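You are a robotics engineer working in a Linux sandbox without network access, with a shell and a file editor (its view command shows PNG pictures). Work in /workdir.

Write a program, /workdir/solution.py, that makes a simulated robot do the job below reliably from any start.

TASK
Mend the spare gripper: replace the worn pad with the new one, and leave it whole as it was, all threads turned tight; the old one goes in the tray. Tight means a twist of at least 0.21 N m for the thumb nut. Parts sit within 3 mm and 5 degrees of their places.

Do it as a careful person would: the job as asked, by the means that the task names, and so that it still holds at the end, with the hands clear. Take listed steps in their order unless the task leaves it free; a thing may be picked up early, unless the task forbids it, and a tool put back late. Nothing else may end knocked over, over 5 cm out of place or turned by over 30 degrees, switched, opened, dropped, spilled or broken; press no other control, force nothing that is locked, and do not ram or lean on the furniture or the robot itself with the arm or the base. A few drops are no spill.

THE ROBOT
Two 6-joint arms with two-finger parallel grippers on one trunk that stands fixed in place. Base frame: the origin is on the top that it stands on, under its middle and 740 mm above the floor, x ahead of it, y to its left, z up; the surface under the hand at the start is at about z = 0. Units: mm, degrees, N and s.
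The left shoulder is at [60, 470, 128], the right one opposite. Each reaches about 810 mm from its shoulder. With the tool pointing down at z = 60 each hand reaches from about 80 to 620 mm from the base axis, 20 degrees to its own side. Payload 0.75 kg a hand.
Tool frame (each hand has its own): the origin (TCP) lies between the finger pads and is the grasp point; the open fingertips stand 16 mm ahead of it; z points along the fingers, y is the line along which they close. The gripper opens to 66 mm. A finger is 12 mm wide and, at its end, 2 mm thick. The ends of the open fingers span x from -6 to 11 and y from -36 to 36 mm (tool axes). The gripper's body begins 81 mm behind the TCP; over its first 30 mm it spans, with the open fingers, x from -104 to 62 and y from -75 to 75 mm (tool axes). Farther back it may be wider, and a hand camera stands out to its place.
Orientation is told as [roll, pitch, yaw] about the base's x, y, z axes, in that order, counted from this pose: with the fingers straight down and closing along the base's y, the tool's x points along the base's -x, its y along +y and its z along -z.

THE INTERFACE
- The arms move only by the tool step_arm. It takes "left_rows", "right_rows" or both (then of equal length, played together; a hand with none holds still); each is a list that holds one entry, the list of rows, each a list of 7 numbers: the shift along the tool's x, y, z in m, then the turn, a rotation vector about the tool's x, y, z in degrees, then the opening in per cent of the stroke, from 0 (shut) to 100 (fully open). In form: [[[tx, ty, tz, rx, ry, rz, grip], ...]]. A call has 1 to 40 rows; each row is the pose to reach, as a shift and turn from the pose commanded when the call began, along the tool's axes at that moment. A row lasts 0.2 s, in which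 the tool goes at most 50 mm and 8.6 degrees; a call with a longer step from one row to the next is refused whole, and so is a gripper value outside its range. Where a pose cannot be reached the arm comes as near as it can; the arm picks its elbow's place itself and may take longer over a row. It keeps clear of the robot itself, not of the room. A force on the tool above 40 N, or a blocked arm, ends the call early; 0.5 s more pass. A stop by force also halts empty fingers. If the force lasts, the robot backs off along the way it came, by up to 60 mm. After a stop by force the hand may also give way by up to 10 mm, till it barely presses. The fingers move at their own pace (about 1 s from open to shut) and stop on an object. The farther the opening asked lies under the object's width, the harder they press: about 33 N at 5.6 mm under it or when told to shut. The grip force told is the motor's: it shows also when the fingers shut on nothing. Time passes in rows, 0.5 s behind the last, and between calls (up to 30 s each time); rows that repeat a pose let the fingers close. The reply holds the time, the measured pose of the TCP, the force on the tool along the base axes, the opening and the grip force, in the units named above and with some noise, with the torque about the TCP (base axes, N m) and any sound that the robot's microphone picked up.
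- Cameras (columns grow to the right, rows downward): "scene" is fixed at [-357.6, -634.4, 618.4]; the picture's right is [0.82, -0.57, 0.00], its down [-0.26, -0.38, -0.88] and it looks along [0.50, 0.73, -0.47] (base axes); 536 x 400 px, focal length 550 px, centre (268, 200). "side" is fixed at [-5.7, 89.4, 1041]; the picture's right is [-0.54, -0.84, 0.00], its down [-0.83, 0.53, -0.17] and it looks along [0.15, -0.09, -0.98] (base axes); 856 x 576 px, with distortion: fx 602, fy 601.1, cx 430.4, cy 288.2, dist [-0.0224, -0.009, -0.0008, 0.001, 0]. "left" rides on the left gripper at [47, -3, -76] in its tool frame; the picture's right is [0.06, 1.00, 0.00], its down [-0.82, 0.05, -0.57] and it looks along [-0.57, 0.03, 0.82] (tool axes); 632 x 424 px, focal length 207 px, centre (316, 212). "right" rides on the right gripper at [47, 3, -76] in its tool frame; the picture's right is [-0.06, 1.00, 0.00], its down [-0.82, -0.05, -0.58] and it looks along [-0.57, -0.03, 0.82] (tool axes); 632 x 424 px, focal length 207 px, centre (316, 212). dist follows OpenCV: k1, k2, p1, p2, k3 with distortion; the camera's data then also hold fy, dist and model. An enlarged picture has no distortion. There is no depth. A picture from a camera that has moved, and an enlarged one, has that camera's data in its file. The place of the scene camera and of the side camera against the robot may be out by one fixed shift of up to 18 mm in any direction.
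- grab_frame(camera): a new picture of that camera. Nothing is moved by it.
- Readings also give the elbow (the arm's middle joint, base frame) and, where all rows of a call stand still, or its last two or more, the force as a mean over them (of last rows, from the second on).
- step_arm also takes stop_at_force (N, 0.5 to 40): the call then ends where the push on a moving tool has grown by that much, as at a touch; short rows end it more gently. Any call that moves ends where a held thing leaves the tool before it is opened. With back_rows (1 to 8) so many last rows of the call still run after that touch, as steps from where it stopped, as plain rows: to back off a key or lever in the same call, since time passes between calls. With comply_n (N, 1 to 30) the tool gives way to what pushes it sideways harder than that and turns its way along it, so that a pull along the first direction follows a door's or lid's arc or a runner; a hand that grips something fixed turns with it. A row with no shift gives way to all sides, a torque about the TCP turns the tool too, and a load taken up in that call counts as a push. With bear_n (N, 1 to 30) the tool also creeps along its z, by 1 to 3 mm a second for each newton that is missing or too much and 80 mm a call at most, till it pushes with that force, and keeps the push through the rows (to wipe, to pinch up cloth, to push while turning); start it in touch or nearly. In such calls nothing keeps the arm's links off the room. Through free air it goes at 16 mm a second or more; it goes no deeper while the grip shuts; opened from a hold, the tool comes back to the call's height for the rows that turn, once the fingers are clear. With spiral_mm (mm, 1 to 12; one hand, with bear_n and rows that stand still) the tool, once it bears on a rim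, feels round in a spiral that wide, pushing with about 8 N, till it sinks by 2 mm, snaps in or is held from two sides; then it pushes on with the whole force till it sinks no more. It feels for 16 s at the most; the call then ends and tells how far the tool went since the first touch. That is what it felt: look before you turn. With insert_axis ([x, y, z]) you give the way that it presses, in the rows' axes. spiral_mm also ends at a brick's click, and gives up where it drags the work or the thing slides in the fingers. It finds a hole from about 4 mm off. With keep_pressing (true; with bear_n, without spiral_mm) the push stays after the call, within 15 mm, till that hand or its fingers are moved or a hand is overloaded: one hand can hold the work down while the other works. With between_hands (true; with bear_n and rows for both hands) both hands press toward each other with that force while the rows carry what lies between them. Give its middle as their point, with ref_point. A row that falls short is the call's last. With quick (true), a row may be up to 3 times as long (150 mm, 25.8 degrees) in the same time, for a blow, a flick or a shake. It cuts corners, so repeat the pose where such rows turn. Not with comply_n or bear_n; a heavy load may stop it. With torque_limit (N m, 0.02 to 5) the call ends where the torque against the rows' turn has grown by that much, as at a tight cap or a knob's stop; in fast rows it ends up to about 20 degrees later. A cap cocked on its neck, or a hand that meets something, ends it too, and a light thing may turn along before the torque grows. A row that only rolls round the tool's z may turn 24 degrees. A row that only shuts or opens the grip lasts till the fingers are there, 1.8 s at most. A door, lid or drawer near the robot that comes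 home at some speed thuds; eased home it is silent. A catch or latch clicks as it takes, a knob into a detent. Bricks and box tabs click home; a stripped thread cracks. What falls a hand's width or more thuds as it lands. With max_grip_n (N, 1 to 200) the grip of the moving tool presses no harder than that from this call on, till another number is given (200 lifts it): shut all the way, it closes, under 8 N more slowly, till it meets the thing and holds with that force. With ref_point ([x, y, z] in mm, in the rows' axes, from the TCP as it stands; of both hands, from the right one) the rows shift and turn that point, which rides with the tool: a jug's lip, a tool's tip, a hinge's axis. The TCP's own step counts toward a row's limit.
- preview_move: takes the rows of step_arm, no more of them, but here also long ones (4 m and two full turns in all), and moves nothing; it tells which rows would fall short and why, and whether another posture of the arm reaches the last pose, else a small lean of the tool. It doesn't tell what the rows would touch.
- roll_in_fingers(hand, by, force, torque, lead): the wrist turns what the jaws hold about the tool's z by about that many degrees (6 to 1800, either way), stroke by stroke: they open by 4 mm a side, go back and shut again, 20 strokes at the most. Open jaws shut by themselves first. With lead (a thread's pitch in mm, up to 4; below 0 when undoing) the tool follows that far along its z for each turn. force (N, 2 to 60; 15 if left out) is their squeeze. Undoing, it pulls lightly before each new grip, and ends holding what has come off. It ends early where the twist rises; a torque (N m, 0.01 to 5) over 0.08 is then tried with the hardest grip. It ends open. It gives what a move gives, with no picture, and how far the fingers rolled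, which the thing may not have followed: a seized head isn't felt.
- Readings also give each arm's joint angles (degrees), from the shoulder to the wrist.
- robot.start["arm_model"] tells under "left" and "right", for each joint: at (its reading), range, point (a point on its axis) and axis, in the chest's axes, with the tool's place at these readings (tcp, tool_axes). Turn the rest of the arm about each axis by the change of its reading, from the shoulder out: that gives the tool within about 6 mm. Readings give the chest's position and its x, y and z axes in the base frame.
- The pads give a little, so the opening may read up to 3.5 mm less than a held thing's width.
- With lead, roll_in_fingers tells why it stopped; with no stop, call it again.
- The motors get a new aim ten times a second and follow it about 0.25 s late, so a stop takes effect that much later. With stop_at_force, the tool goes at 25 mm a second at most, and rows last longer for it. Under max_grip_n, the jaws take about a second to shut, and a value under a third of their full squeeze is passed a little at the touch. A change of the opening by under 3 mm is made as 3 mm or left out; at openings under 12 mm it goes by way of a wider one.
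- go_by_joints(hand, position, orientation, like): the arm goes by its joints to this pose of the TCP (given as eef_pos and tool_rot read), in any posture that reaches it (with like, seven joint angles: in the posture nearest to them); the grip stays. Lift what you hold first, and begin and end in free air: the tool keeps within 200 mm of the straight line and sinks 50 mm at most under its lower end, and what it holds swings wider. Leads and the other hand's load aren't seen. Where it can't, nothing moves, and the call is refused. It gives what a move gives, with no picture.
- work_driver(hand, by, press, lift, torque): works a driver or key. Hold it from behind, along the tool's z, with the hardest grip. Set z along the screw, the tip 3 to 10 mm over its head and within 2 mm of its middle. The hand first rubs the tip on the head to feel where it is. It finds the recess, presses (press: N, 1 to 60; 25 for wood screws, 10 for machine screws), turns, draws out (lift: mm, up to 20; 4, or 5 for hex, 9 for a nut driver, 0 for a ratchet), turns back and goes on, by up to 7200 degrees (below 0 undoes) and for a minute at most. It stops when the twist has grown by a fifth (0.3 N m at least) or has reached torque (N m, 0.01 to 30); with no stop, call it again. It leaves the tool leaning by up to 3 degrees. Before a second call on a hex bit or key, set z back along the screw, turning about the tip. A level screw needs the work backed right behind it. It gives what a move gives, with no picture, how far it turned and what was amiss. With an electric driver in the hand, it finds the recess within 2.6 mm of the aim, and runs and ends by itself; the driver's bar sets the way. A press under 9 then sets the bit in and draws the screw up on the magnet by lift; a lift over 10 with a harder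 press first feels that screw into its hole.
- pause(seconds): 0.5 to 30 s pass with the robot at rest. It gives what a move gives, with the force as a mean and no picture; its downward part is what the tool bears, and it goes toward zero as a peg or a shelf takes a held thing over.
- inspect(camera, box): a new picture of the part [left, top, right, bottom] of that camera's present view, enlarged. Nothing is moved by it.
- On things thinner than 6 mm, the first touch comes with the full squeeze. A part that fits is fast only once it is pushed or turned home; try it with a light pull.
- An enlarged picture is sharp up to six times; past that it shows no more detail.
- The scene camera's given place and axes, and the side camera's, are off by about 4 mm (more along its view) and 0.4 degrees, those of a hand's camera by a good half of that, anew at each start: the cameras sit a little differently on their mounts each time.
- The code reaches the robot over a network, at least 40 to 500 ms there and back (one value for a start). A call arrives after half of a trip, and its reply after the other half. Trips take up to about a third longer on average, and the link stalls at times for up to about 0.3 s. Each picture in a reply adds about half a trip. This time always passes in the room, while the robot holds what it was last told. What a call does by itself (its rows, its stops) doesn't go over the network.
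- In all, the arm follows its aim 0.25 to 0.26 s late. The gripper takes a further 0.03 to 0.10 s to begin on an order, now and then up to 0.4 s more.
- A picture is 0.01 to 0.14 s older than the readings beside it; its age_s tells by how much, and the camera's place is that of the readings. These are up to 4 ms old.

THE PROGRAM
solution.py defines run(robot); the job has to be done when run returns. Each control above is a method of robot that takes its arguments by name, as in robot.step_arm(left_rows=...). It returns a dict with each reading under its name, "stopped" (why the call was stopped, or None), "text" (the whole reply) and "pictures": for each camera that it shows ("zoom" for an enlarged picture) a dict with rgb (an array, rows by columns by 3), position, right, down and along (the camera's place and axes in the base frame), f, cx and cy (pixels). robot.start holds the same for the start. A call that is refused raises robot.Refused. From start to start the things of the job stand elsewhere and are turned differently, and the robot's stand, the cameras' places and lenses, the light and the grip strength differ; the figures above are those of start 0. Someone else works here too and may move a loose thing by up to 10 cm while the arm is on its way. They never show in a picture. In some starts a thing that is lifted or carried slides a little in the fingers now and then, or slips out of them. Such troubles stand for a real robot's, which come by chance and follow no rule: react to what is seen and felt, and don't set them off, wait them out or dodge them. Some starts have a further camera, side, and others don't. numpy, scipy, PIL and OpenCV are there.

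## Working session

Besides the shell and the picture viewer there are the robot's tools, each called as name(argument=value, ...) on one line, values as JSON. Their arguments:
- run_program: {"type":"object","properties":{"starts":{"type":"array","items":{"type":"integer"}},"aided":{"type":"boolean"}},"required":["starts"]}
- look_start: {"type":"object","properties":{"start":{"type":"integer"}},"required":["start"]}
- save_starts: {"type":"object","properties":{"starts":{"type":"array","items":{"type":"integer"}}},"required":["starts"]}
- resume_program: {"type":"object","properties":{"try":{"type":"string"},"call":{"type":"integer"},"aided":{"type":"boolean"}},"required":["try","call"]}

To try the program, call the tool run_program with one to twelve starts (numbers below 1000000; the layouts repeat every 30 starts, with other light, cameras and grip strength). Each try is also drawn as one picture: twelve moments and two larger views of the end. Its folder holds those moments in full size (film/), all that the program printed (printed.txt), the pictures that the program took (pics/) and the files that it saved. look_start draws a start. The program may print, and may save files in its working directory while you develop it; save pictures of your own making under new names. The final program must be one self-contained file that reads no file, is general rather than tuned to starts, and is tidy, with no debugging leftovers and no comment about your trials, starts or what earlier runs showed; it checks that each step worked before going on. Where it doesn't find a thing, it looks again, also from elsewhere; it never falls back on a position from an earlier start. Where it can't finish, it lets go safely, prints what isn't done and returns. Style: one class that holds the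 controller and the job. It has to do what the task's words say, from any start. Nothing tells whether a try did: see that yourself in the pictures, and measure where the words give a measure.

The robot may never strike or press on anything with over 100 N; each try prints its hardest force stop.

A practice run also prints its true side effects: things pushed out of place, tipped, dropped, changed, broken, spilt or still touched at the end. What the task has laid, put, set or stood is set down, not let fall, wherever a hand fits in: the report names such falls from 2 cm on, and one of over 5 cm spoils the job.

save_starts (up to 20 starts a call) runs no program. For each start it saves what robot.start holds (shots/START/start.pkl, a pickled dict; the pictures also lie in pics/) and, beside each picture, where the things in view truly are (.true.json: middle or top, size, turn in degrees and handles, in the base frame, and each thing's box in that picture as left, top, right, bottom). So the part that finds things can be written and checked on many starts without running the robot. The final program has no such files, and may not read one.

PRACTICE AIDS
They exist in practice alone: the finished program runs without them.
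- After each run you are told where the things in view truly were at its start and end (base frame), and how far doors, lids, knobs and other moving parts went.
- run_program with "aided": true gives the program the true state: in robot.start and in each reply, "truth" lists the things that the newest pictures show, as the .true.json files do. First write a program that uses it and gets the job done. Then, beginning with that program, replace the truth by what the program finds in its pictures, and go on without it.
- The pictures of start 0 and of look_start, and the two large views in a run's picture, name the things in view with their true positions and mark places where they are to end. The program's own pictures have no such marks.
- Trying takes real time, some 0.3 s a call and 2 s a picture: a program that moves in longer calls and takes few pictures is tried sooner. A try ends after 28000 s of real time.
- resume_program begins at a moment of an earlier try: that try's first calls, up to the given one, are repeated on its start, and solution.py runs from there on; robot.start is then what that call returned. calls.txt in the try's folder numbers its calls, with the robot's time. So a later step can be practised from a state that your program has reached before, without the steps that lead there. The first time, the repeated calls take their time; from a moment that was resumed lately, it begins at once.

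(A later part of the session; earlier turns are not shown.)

View /workdir/runs/019_start3/film.png

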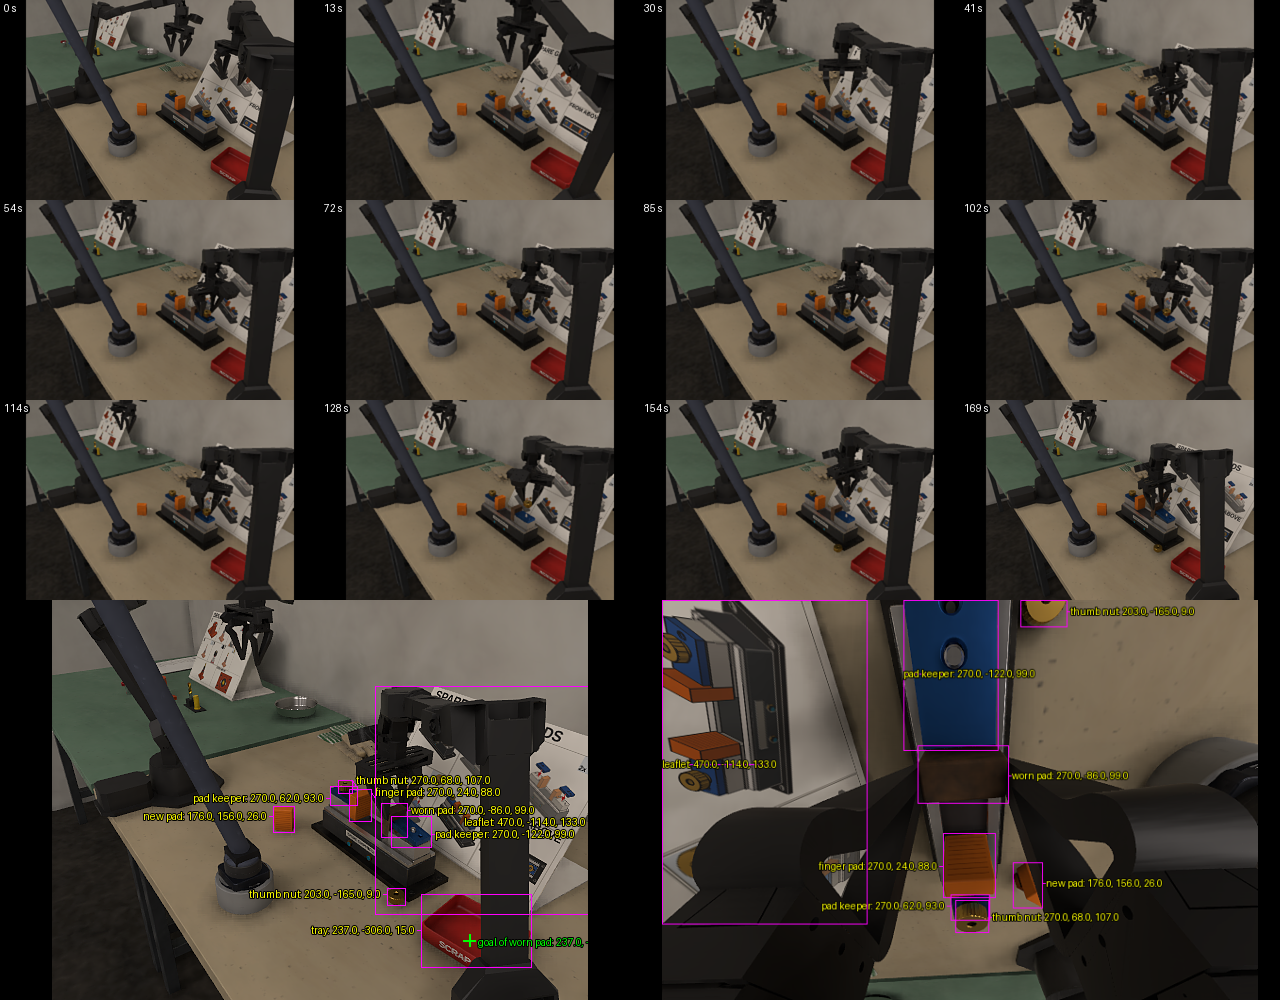

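```bash
cd /workdir && grep -v "  fit " runs/019_start13/log.txt | grep -B8 -A8 "TROUBLE" | grep -v checkpoint | cut -c1-200; echo; grep -v "  fit " runs/019_start0/log.txt | grep -A3 "TROUBLE" | grep -v checkpoint | cut -c1-200 | head -14; grep "note" runs/019_start0/log.txt
```

```text
  seat_error new pad [ 0.01  0.12  0.09 -0.14 -0.74  0.75]
STEP ['new pad'] held {} loose {'nut': [163.0, -101.0, 0.0], 'keeper': [94.0, -121.0, 0.0], 'worn pad': [234.0, -205.0, 2.0], 'tray': [236.0, -202.0, 2.0]} binned True
  next_grip keeper right yaw 90 tilt 0 None
  sight right keeper (array([  93.52, -119.33,   -0.8 ]), 'yaw -90.1 tilt 0.0')
     truth keeper [98.0, -119.0, 5.0] 180.0 0 mine-true [ 1.52 -0.34 -0.81] yaw -0.1 tilt 0.0
  next_grip keeper right yaw 90 tilt 0 None
  STOP 176 stopped in row 11 (right hand): the force on the tool changed by as much as was asked; the commanded pose now lies on the row's line, as far along as the tool got [0.6, -1.3, 2.2]
TROUBLE 176 the fingers met something on their way to the keeper
STEP ['new pad'] held {} loose {'nut': [163.0, -101.0, 0.0], 'keeper': [94.0, -119.0, -1.0], 'worn pad': [234.0, -205.0, 2.0], 'tray': [236.0, -202.0, 2.0]} binned True
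  next_grip keeper right yaw 90 tilt 0 None
  sight right keeper (array([  92.6 , -119.45,   -1.46]), 'yaw -90.1 tilt 0.0')
     truth keeper [98.0, -119.0, 5.0] 180.0 0 mine-true [ 0.6  -0.46 -1.46] yaw -0.1 tilt 0.0
  next_grip keeper right yaw 90 tilt 0 None
  settle 2 [ 0.25  0.58  0.19  0.27 -0.36 -0.11]

TROUBLE 98 the keeper has slipped out of the fingers
STEP ['worn pad'] held {} loose {'tray': [268.0, -235.0, 0.0], 'new pad': [66.0, 81.0, 0.0], 'nut': [101.0, -120.0, 0.0]} binned False
--
TROUBLE 110 the worn pad has slipped out of the fingers
STEP [] held {} loose {'tray': [268.0, -235.0, 0.0], 'new pad': [66.0, 81.0, 0.0], 'nut': [101.0, -120.0, 0.0]} binned False
TROUBLE 151 the worn pad was not found
STEP [] held {} loose {'tray': [268.0, -235.0, 0.0], 'new pad': [66.0, 81.0, 0.0], 'nut': [101.0, -120.0, 0.0]} binned False
--
TROUBLE 176 the worn pad lies where neither hand can take it
STEP [] held {} loose {'tray': [268.0, -235.0, 0.0], 'new pad': [66.0, 81.0, 0.0], 'nut': [101.0, -120.0, 0.0], 'worn pad': [254.0, 78.0, 0.0]} binned False
TROUBLE 177 the worn pad lies where neither hand can take it
STEP [] held {} loose {'tray': [268.0, -235.0, 0.0], 'new pad': [66.0, 81.0, 0.0], 'nut': [101.0, -120.0, 0.0], 'worn pad': [254.0, 78.0, 0.0]} binned False
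TROUBLE 178 the worn pad lies where neither hand can take it
STEP [] held {} loose {'tray': [268.0, -235.0, 0.0], 'new pad': [66.0, 81.0, 0.0], 'nut': [101.0, -120.0, 0.0], 'worn pad': [254.0, 78.0, 0.0]} binned False
  note tray [ 268.03 -234.86    0.  ] yaw 120.0 tilt 0.0
  note new pad [66.02 80.59  0.  ] yaw 30.0 tilt 0.0
  note worn pad [254.28  77.87   0.  ] yaw 180.0 tilt 0.0
```

```bash
cd /workdir && for d in runs/018* runs/019*; do echo -n "${d:5} "; grep -A1 "torque grew" $d/log.txt | grep -o "rise [0-9.-]*" | tr '\n' ' '; grep "turn 2.5" $d/log.txt | grep -o "M [0-9.-]*" | cut -c3- | tr '\n' ' '; echo -n " | spiral "; grep -c "sank and bears\|spiral" $d/log.txt | tr '\n' ' '; grep "seat_error" $d/log.txt | tail -3 | cut -c13- | tr -s ' ' | tr '\n' ' '; echo; done | cut -c1-260
```

```text
018_start0  | spiral 0 
018_start1 rise 0.47 0.29 0.34 0.37 0.44  | spiral 1  new pad [ 0.02 0.02 0.09 -0.08 -0.14 0.17]  keeper [-0.09 0.02 -0.11 -0.38 0.18 0.37]  nut [ 0.08 -0.1 -0.38 0.17 0.16 -0. ] 
018_start10 rise 0.45 0.1 0.13 0.23 0.22 0.27 0.27 0.28 0.32 0.39 0.43  | spiral 0  new pad [ 0.02 0.01 -0.03 -0.05 -0.04 0.1 ]  keeper [-0.2 0.22 -1.02 0.59 0.75 0.28]  nut [-0.03 -0.19 0.08 0.35 -0.09 -0. ] 
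018_start11 rise 0.47 0.25 0.24 0.27 0.3 0.3 0.08 0.2 0.26 0.37 0.37 0.39 0.42  | spiral 1  new pad [-0.01 0.03 -0.05 -0.18 -0.14 -0.09]  keeper [-0.06 -0.28 -0.8 0.57 -0.15 -0.3 ]  nut [ 0.11 -0.13 0.1 0.23 0.35 0. ] 
018_start12 rise 0.47 0.27 0.28 0.32 0.42 0.43  | spiral 0  new pad [ 0. 0.01 0.2 -0.04 -0.12 0. ]  keeper [-0.55 0.37 -0.75 -0.86 -0.14 -0.2 ]  nut [ 0.05 -0.14 -0.25 0.24 0.11 -0. ] 
018_start18 rise 0.44 0.24 0.07 0.22 0.24 0.26 0.27 0.31 0.4 0.41  | spiral 1  new pad [ 0.04 0.02 0.1 -0.06 0. 0.05]  keeper [-0.03 -0.21 -0.57 0.24 -0.67 -0.24]  nut [-0.06 -0.05 0.3 0.1 -0.03 -0. ] 
018_start3  | spiral 0 
018_start4 rise 0.47 0.22 0.25 0.31 0.36 0.42  | spiral 0  new pad [ 0.06 0.06 0.55 -0.29 0.12 0.07]  keeper [-0.33 0.13 -0.78 -1.19 0.9 0.45]  nut [ 0.15 -0.04 -0.28 0.11 0.27 -0. ] 
018_start6 rise 0.47 0.22 0.31 0.34 0.42 0.42  | spiral 2  new pad [ 0.12 0.03 0.25 -0.16 -0.02 0.05]  keeper [-0.01 -0.17 -0.25 -0.5 0.05 0.08]  nut [-0.05 -0.08 0.5 0.13 -0.09 0. ] 
018_start7 rise 0.46 0.33 0.32 0.4 0.4  | spiral 0  new pad [ 0.02 0.01 -0.08 0.01 -0.07 0.06]  keeper [-0.23 0.22 -0.35 -0.19 -0.13 0.18]  nut [ 0.04 -0.16 -0.18 0.24 0.12 -0. ] 
018_start8 rise 0.46 0.27 0.28 0.32 0.38 0.41  | spiral 1  new pad [ 0.21 0.03 0.01 -0.11 -0.36 0.11]  keeper [-0.18 -0.12 -0.74 0.55 -0.19 -0.42]  nut [-0. -0.02 0.43 0.12 0.02 -0. ] 
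018_start9 rise 0.46 0.26 0.32 0.36 0.36 0.44  | spiral 0  new pad [-0. -0.01 -0.13 0.05 -0.1 0.08]  keeper [-0.14 0.08 -0.2 -0.06 -0.02 0.15]  nut [-0.02 -0.16 -0.24 0.32 -0.04 0. ] 
019_start0  | spiral 0 
019_start1  | spiral 0 
019_start13 rise 0.44 0.15 0.17 0.28 0.3 0.26 0.3 0.4 0.44  | spiral 0  new pad [ 0.04 0.03 0.17 -0.12 -0.01 0.22]  keeper [-0.32 0.29 -1.36 0.24 0.92 0.52]  nut [ 0.24 -0.09 -1.26 0.1 0.45 -0. ] 
019_start14 rise 0.46 0.26 0.24 0.36 0.39 0.43  | spiral 1  new pad [ 0.01 0.02 0.34 -0.02 -0.16 0.06]  keeper [ 0.13 0.14 -0.37 -0.05 0.17 0.08]  nut [-0.08 -0.22 0.04 0.4 -0.16 0. ] 
019_start15  | spiral 0 
019_start16 rise 0.48 0.41 0.46  | spiral 1  new pad [-0.02 0. 0.25 0.04 -0.31 0.09]  keeper [-0.02 0.4 -0.61 -0.26 0.09 0.17]  nut [-0.03 -0.21 0.03 0.39 -0.04 -0. ] 
019_start17 rise 0.46 0.19 0.28 0.4 0.43  | spiral 0  new pad [-0.01 -0. 0.2 0.01 0.03 -0.09]  keeper [-0.22 0.35 -0.84 -0.19 0.91 0.63]  nut [ 0.19 -0.08 -0.72 0.13 0.32 -0. ] 
019_start19 rise 0.46 0.31 0.32 0.37 0.4  | spiral 1  new pad [ 0.19 0.06 0.32 -0.3 0.03 -0.05]  keeper [-0. -0.1 -0.29 -0.54 0. 0.89]  nut [ 0.04 -0.06 0.37 0.1 0.1 -0. ] 
019_start20 rise 0.47 0.23 0.3 0.31 0.38 0.43  | spiral 0  new pad [-0.01 0. 0.24 0.02 -0.12 0.16]  keeper [ 0.16 0.28 -0.43 -1.12 1. -0.39]  nut [ 0.06 -0.18 -0.64 0.3 0.08 -0. ] 
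019_start21 rise 0.47 0.22 0.26 0.32 0.39 0.43  | spiral 1  new pad [ 0.01 0.02 0.29 -0.06 -0.11 0.12]  keeper [-0.12 0.15 -0.4 -0.47 0.34 0.22]  nut [ 0.03 -0.11 -0.38 0.18 0.09 -0. ] 
019_start22 rise 0.47 0.22 0.29 0.3 0.38 0.44  | spiral 0  new pad [ 0.02 0.03 -0.04 -0.05 -0.08 0.03]  keeper [-0.12 -0.1 -0.11 0.71 -0.13 0.29]  nut [ 0.02 -0.16 0.2 0.28 0.03 -0. ] 
019_start3  | spiral 0 
```

```bash
cd /workdir; ls; ls src dev; cat build.sh; wc -l src/*; cat src/a_geom.py
```

```text
__pycache__
build.sh
dev
gam.py
mont.py
pics
res.sh
runs
shots
solution.py
src
start0
summ.py
dev:
ba.py
base0.py
chaos.py
e1.py
e2.py
e3.py
e4.py
full.py
g1.py
g2.py
g3.py
g4.py
g5.py
g6.py
g7.py
h1.py
lay.py
lib.py
m1.py
m2.py
m3.py
m4.py
m5.py
m6.py
m7.py
m8.py
m9.py
meas.py
n1.py
n2.py
n3.py
p1.py
p2.py
p3.py
plot.py
pre.py
rec.py
slips.py
src_v1
src_v2
t1.py
t2.py
t3.py
t4.py
t5.py
t6.py
t7.py
t8.py
t9.py
vis0.py
wrap.py

src:
a_geom.py
b_vis.py
c_arm.py
d_see.py
e_plan.py
f_job.py
#!/bin/bash
# usage: build.sh dev/test.py
cd /workdir
cat src/a_geom.py src/b_vis.py src/[c-y]_*.py > dev/lib.py
if [ -n "$1" ]; then cat dev/lib.py dev/wrap.py "$@" > solution.py; else cat dev/lib.py src/z_run.py > solution.py; fi
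python -m py_compile solution.py && wc -l solution.py
  260 src/a_geom.py
  220 src/b_vis.py
  229 src/c_arm.py
  249 src/d_see.py
  184 src/e_plan.py
  425 src/f_job.py
 1567 total
"""Mend the spare gripper: swap its worn pad for the new one.

Lengths are in mm and angles in degrees; a pose is a 4 x 4 matrix in the base frame.
The arms' readings are off by millimetres and degrees, so every part is located by fitting
its known shape to a hand camera's picture, and the hand moves relative to what it has seen.
"""
import itertools

import cv2
import numpy as np
from scipy.ndimage import gaussian_filter1d, map_coordinates
from scipy.optimize import least_squares
from scipy.spatial import ConvexHull
from scipy.spatial.transform import Rotation


# ---------------------------------------------------------------- poses

def pose(position=(0, 0, 0), turn=(0, 0, 0)):
    """The pose at a position, turned by a rotation vector or matrix."""
    T = np.eye(4)
    T[:3, :3] = turn if np.ndim(turn) == 2 else cv2.Rodrigues(np.radians(np.asarray(turn, float)))[0]
    T[:3, 3] = position
    return T


def level(position, yaw=0.0):
    return pose(position, (0, 0, yaw))


def inv(T):
    return pose(-T[:3, :3].T @ T[:3, 3], T[:3, :3].T)


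def apply(T, points):
    return np.asarray(points, float) @ T[:3, :3].T + T[:3, 3]


def rotvec(R):
    return Rotation.from_matrix(R[:3, :3]).as_rotvec(degrees=True)


def gap(A, B):
    """The shift and turn that lead from pose B to pose A."""
    return np.r_[A[:3, 3] - B[:3, 3], rotvec(A[:3, :3] @ B[:3, :3].T)]


def twist(v, centre):
    """The small motion v (shift, turn) about a centre."""
    return pose(centre + v[:3], v[3:]) @ pose(-centre)


def yaw_of(T):
    return np.degrees(np.arctan2(-T[0, 1], T[1, 1]))


def tilt_of(T):
    return np.degrees(np.arccos(np.clip(T[2, 2], -1, 1)))


def raised(T, height):
    return pose((0, 0, height)) @ T


def at_height(T, z):
    return raised(T, z - T[2, 3])


def eased(count):
    """Steps from 0 to 1 that begin and end gently."""
    t = np.linspace(0, 1, count + 1)
    return t * t * (3 - 2 * t)


DOWN = pose(turn=(0, 180, 0))


def downward(position, yaw):
    """The tool pose with the fingers straight down."""
    return level(position, yaw) @ DOWN


# ---------------------------------------------------------------- shapes

PAINTS = {"blue": (19, 45, 80), "brass": (100, 72, 25), "orange": (165, 80, 20), "brown": (72, 54, 40),
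          "red": (130, 30, 27), "table": (118, 103, 84), "steel": (120, 112, 106), "dark": (46, 42, 40),
          "black": (28, 25, 23), "finger": (30, 26, 22), "unknown": (0, 0, 0)}
PAINT = {name: i for i, name in enumerate(PAINTS)}
NO_POINTS = np.zeros((0, 3))


def hull(points, paint, edges=(), radius=0.0):
    """A convex solid; edges are the (start, end) pairs along which its outline is looked for."""
    points = np.asarray(points, float)
    samples, ways = [NO_POINTS], [NO_POINTS]
    for a, b in np.asarray(edges, float):
        length = np.linalg.norm(b - a)
        n = int(np.clip(length / 1.3, 1, 50))
        samples.append(a + np.outer((np.arange(n) + 0.5) / n, b - a))
        ways.append(np.tile((b - a) / length, (n, 1)))
    return {"planes": np.unique(ConvexHull(points).equations.round(6), axis=0), "paint": PAINT[paint],
            "corners": points, "samples": np.vstack(samples), "ways": np.vstack(ways), "radius": radius}


def box(xs, ys, zs, paint, radius=0.0, traced=True):
    """A box whose edges are rounded by a radius."""
    core = np.sort([xs, ys, zs], axis=1) + np.array([radius, -radius])
    corners = np.array([(x, y, z) for x in core[0] for y in core[1] for z in core[2]])
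    edges = [(corners[i], corners[i | bit]) for i in range(8) for bit in (1, 2, 4) if not i & bit]
    if radius:
        outward = np.sign(corners - corners.mean(axis=0))[:, None] * np.vstack([np.eye(3), (1 - np.eye(3)) / 2 ** 0.5])
        corners = (corners[:, None] + radius * outward).reshape(-1, 3)
    return hull(corners, paint, edges if traced else (), radius)


def cylinder(x, y, radius, zs, paint, traced=True):
    angles = np.linspace(0, 2 * np.pi, 48 if radius > 6 else 16, endpoint=False)
    rims = [np.c_[x + radius * np.cos(angles), y + radius * np.sin(angles), z + 0 * angles] for z in zs]
    edges = [(rim[i - 1], rim[i]) for rim in rims for i in range(len(rim))]
    return hull(np.vstack(rims), paint, edges if traced else ())


def moved(solids, T):
    back = inv(T)
    return [dict(s, planes=s["planes"] @ back, corners=apply(T, s["corners"]), samples=apply(T, s["samples"]),
                 ways=s["ways"] @ T[:3, :3].T) for s in solids]


def above(solids, z):
    """The corners of what stands of upright solids above a height."""
    return [dict(corners=np.maximum(s["corners"], (-np.inf, -np.inf, z))) for s in solids
            if s["corners"][:, 2].max() > z]


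def pad_shape(paint):
    """A pad with its T-shaped tenon towards -y."""
    return [box((-20, 20), (-10, 10), (0, 52), paint, 2.0), box((-7, 7), (-16, -10), (0, 24), paint),
            box((-13, 13), (-23, -16), (0, 24.5), paint, 0.5)]


# A part's origin is on its underside. "seat" is its place in the spare gripper's frame, whose origin is on the table
# under the stud of the worn jaw, with y towards the other jaw. "entry" above the seat, its "nose" meets the jaw.
# It is gripped at "grip" with the tool at one of "yaws" and the fingertips "bite" beyond that (tool axes).
# "rests" are the turns in which it can lie on the table; "area" bounds its silhouette (mm^2).
PAD = {"size": (40, 20, 52), "middle": (0, -2, 25), "area": (450, 3800),
       "seat": (0, 50, 62), "entry": 26, "nose": (0, -19, 0), "grip": (0, 0, 37), "bite": (0, 0, 5),
       "yaws": (90, -90, 0, 180),
       "rests": [(0, 0, 0), (-90, 0, 0), (90, 0, 0), (115, 0, 0), (0, 90, 0), (0, -90, 0), (180, 0, 0)]}
PARTS = {
    "worn pad": dict(PAD, shape=pad_shape("brown"), colour="brown"),
    "new pad": dict(PAD, shape=pad_shape("orange"), colour="orange"),
    "keeper": {"shape": [box((-18, 18), (-26, 38), (0, 10), "blue")], "colour": "blue",
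               "size": (36, 64, 10), "middle": (0, 6, 5), "area": (400, 3500),
               "seat": (0, 0, 88), "entry": 20, "nose": (0, 0, 0), "grip": (0, 6, 5), "bite": (0, 0, 1.5),
               "yaws": (90, -90), "rests": [(0, 0, 0)]},
    "nut": {"shape": [cylinder(0, 0, 14.7, (6.6, 17.5), "brass"), cylinder(0, 0, 8.5, (0, 6.6), "brass", False)],
            "colour": "brass", "size": (30, 30, 18), "middle": (0, 0, 12), "area": (300, 1300),
            "seat": (0, 0, 98), "entry": 10, "nose": (0, 0, 0), "grip": (0, 0, 12), "bite": (2.8, 0, 4),
            "yaws": range(-180, 180, 30), "rests": [(0, 0, 0), (43, 0, 0), (90, 0, 0), (180, 0, 0)]},
    "tray": {"shape": [box((-65, 65), (-55, 55), (0, 30), "red", 5.0)], "colour": "red",
             "middle": (0, 0, 15), "area": (4000, 24000), "rests": [(0, 0, 0)]},
}
TRAY_WALLS = [box((-65, 65), (-55, 55), (0, 4), "red"),
              *(box(xs, ys, (0, 30), "red") for side in (-1, 1) for xs, ys in (
                  ((-65, 65), (side * 51, side * 55)), ((side * 61, side * 65), (-55, 55))))]
KEEPER_HOLES = [cylinder(0, 0, 4.5, (0, 10), "unknown", False), cylinder(0, -17, 3.5, (0, 10), "unknown", False)]
SPAN = 196
OTHER_JAW = level((0, SPAN, 0), 180)
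JAW = [box((-20, 20), (-26, 26.3), (56, 88), "steel", 0.5), box((-17.5, 17.5), (26, 60), (56, 62), "steel", traced=False),
       *(box((side * inner, side * 20), ys, (62, 88), "steel") for side in (-1, 1)
         for inner, ys in ((13.3, (26.3, 35)), (7.3, (35, 40)))),
       cylinder(0, 0, 3.9, (88, 108), "steel", False), cylinder(0, -17, 3, (88, 95), "steel", False)]
BODY = [box((-50, 50), (-52, SPAN + 52), (0, 9), "black"), box((-35.5, 35.5), (-30, SPAN + 30), (9, 56), "dark", 3.0),
        box((22, 33.5), (-28, SPAN + 28), (56, 58), "steel"), box((-22, -33.5), (-28, SPAN + 28), (56, 58), "steel")]
TABLE = [box((-1500, 1500), (-1500, 1500), (-20, 0), "table", traced=False)]
LOW_THINGS = box((-1500, 1500), (-1500, 1500), (-20, 45), "unknown", traced=False)
ROBOT = ([cylinder(0, 0, 52, (0, 65), "unknown", False), cylinder(0, 0, 38, (0, 130), "unknown", False),
          cylinder(-5, 0, 28, (0, 400), "unknown", False)]
         + [cylinder(60, y, r, (0, z), "unknown", False) for y in (-470, 470) for r, z in ((112, 30), (80, 170))])
LEAFLET = [hull([(x, y, z) for y in (-212, 212) for x, z in ((0, 0), (134, 266), (195, 0))], "unknown")]

PITCH, THREAD = 1.25, 8.0         # the nut's rise for a turn, and in all
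JAW_MIDDLE = np.array([0, 30, 90.0])
GROUND_SHAPE = (70, 121)
GROUND = np.array([(x, y, 0.0) for x in range(-40, 660, 10) for y in range(-600, 610, 10)])

STROKE = 66.0
TIP = np.array([3.1, 0, 16])      # the middle of the fingertips' edge in the tool frame


def seated(names):
    return [s for name in names for s in moved(PARTS[name]["shape"], pose(PARTS[name]["seat"]))]


def rig_shape(names):
    """The spare gripper with the named parts on its worn jaw."""
    return BODY + JAW + seated(names) + moved(JAW + seated(("nut", "keeper", "new pad")), OTHER_JAW)


def resting(name, turn, spot=(0, 0, 0), yaw=0.0):
    """The pose of a part that lies on a spot in one of its rests."""
    part, T = PARTS[name], level((0, 0, 0), yaw) @ pose(turn=turn)
    lowest = min(apply(T, s["corners"])[:, 2].min() for s in part["shape"])
    return pose(np.subtract(spot, (*apply(T, part["middle"])[:2], lowest))) @ T


def tumbled(name, place):
    """Poses of a part with its middle at a place, turned every way that looks different."""
    tilts = np.arange(0, 91 if name == "keeper" else 181, 22.5)
    spins = [1 if name == "nut" else max(round(16 * np.sin(np.radians(tilt))), 1) for tilt in tilts]
    return [level(place, yaw) @ pose(turn=(0, tilt, 0)) @ level((0, 0, 0), 360 * k / count)
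            @ pose(np.negative(PARTS[name]["middle"]))
            for tilt, count in zip(tilts, spins) for k in range(count) for yaw in np.arange(0, 360, 22.5)]


def middle_of(name, T):
    return apply(T, PARTS[name]["middle"])


def grasp(name, yaw=90, tilt=0):
    """A tool pose for gripping a part, in the part's frame."""
    return level(PARTS[name]["grip"], yaw) @ pose(turn=(0, 180 + tilt, 0)) @ pose(PARTS[name]["bite"] - TIP)


def finger_gap(name, hold):
    """How wide a part is between the fingers in a grasp."""
    return PARTS[name]["size"][np.abs(hold[:3, 1]).argmax()]


def finger_shape(opening):
    """What the fingers hide from their camera, in the tool frame."""
    blade = [(10, -0.5, 17), (-3, -0.5, 17), (10, 2.8, 17), (-3, 2.8, 17), (21, 3.5, -25), (21, 22, -25),
             (-33, 7, -54), (-33, 35, -54), (20, 7, -54), (20, 35, -54)]
    knuckle = [(x, y, z) for x in (-27, 30) for y in (7.5, 34) for z in (-47, -70)]
    return [hull((np.array(points) + (0, opening / 2, 0)) * (1, side, 1), "finger")
            for side in (-1, 1) for points in (blade, knuckle)]


def fingertip_shape(opening):
    """The exact ends of the fingers, in the tool frame."""
    corners = np.array([(8.3, 0, 16), (-1.75, 0, 16.1), (8.3, 1.62, 16), (-1.75, 1.62, 16.1),
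                        (11.3, 9.2, 0), (-7.2, 1.5, 0), (11.3, 1.5, 0), (-7.2, 9.2, 0)]) + (0, opening / 2, 0)
    return [hull(tip, "finger", tip[[[0, 1], [2, 4], [1, 5]]]) for tip in (corners, corners * (1, -1, 1))]


def hand_points(opening):
    """Points on the side of the gripper that faces the work, in the tool frame."""
    def grid(xs, ys, z):
        return [(x, y, z) for x in np.linspace(*xs, 9) for y in np.linspace(*ys, 7)]
    finger = [(x, side * (opening / 2 + y), z) for side in (-1, 1) for z, xs, ys in (
        (16, (-2, 8.5), (0, 2)), (8, (-5, 10), (1, 6)), (0, (-8, 12), (2, 9)), (-16, (-15, 17), (4, 16)),
        (-32, (-22, 21), (6, 23)), (-50, (-30, 28), (8, 32))) for x in xs for y in ys]
    return np.array(finger + grid((-45, 40), (-76, 76), -78) + grid((-105, -45), (-36, 36), -80)
                    + grid((40, 68), (-24, 24), -66), float)


def clearance(points, solids):
    """A lower bound of the distance between points and solids; below zero where they overlap."""
    return min((points @ s["planes"][:, :3].T + s["planes"][:, 3]).max(axis=1).min() for s in solids)
```

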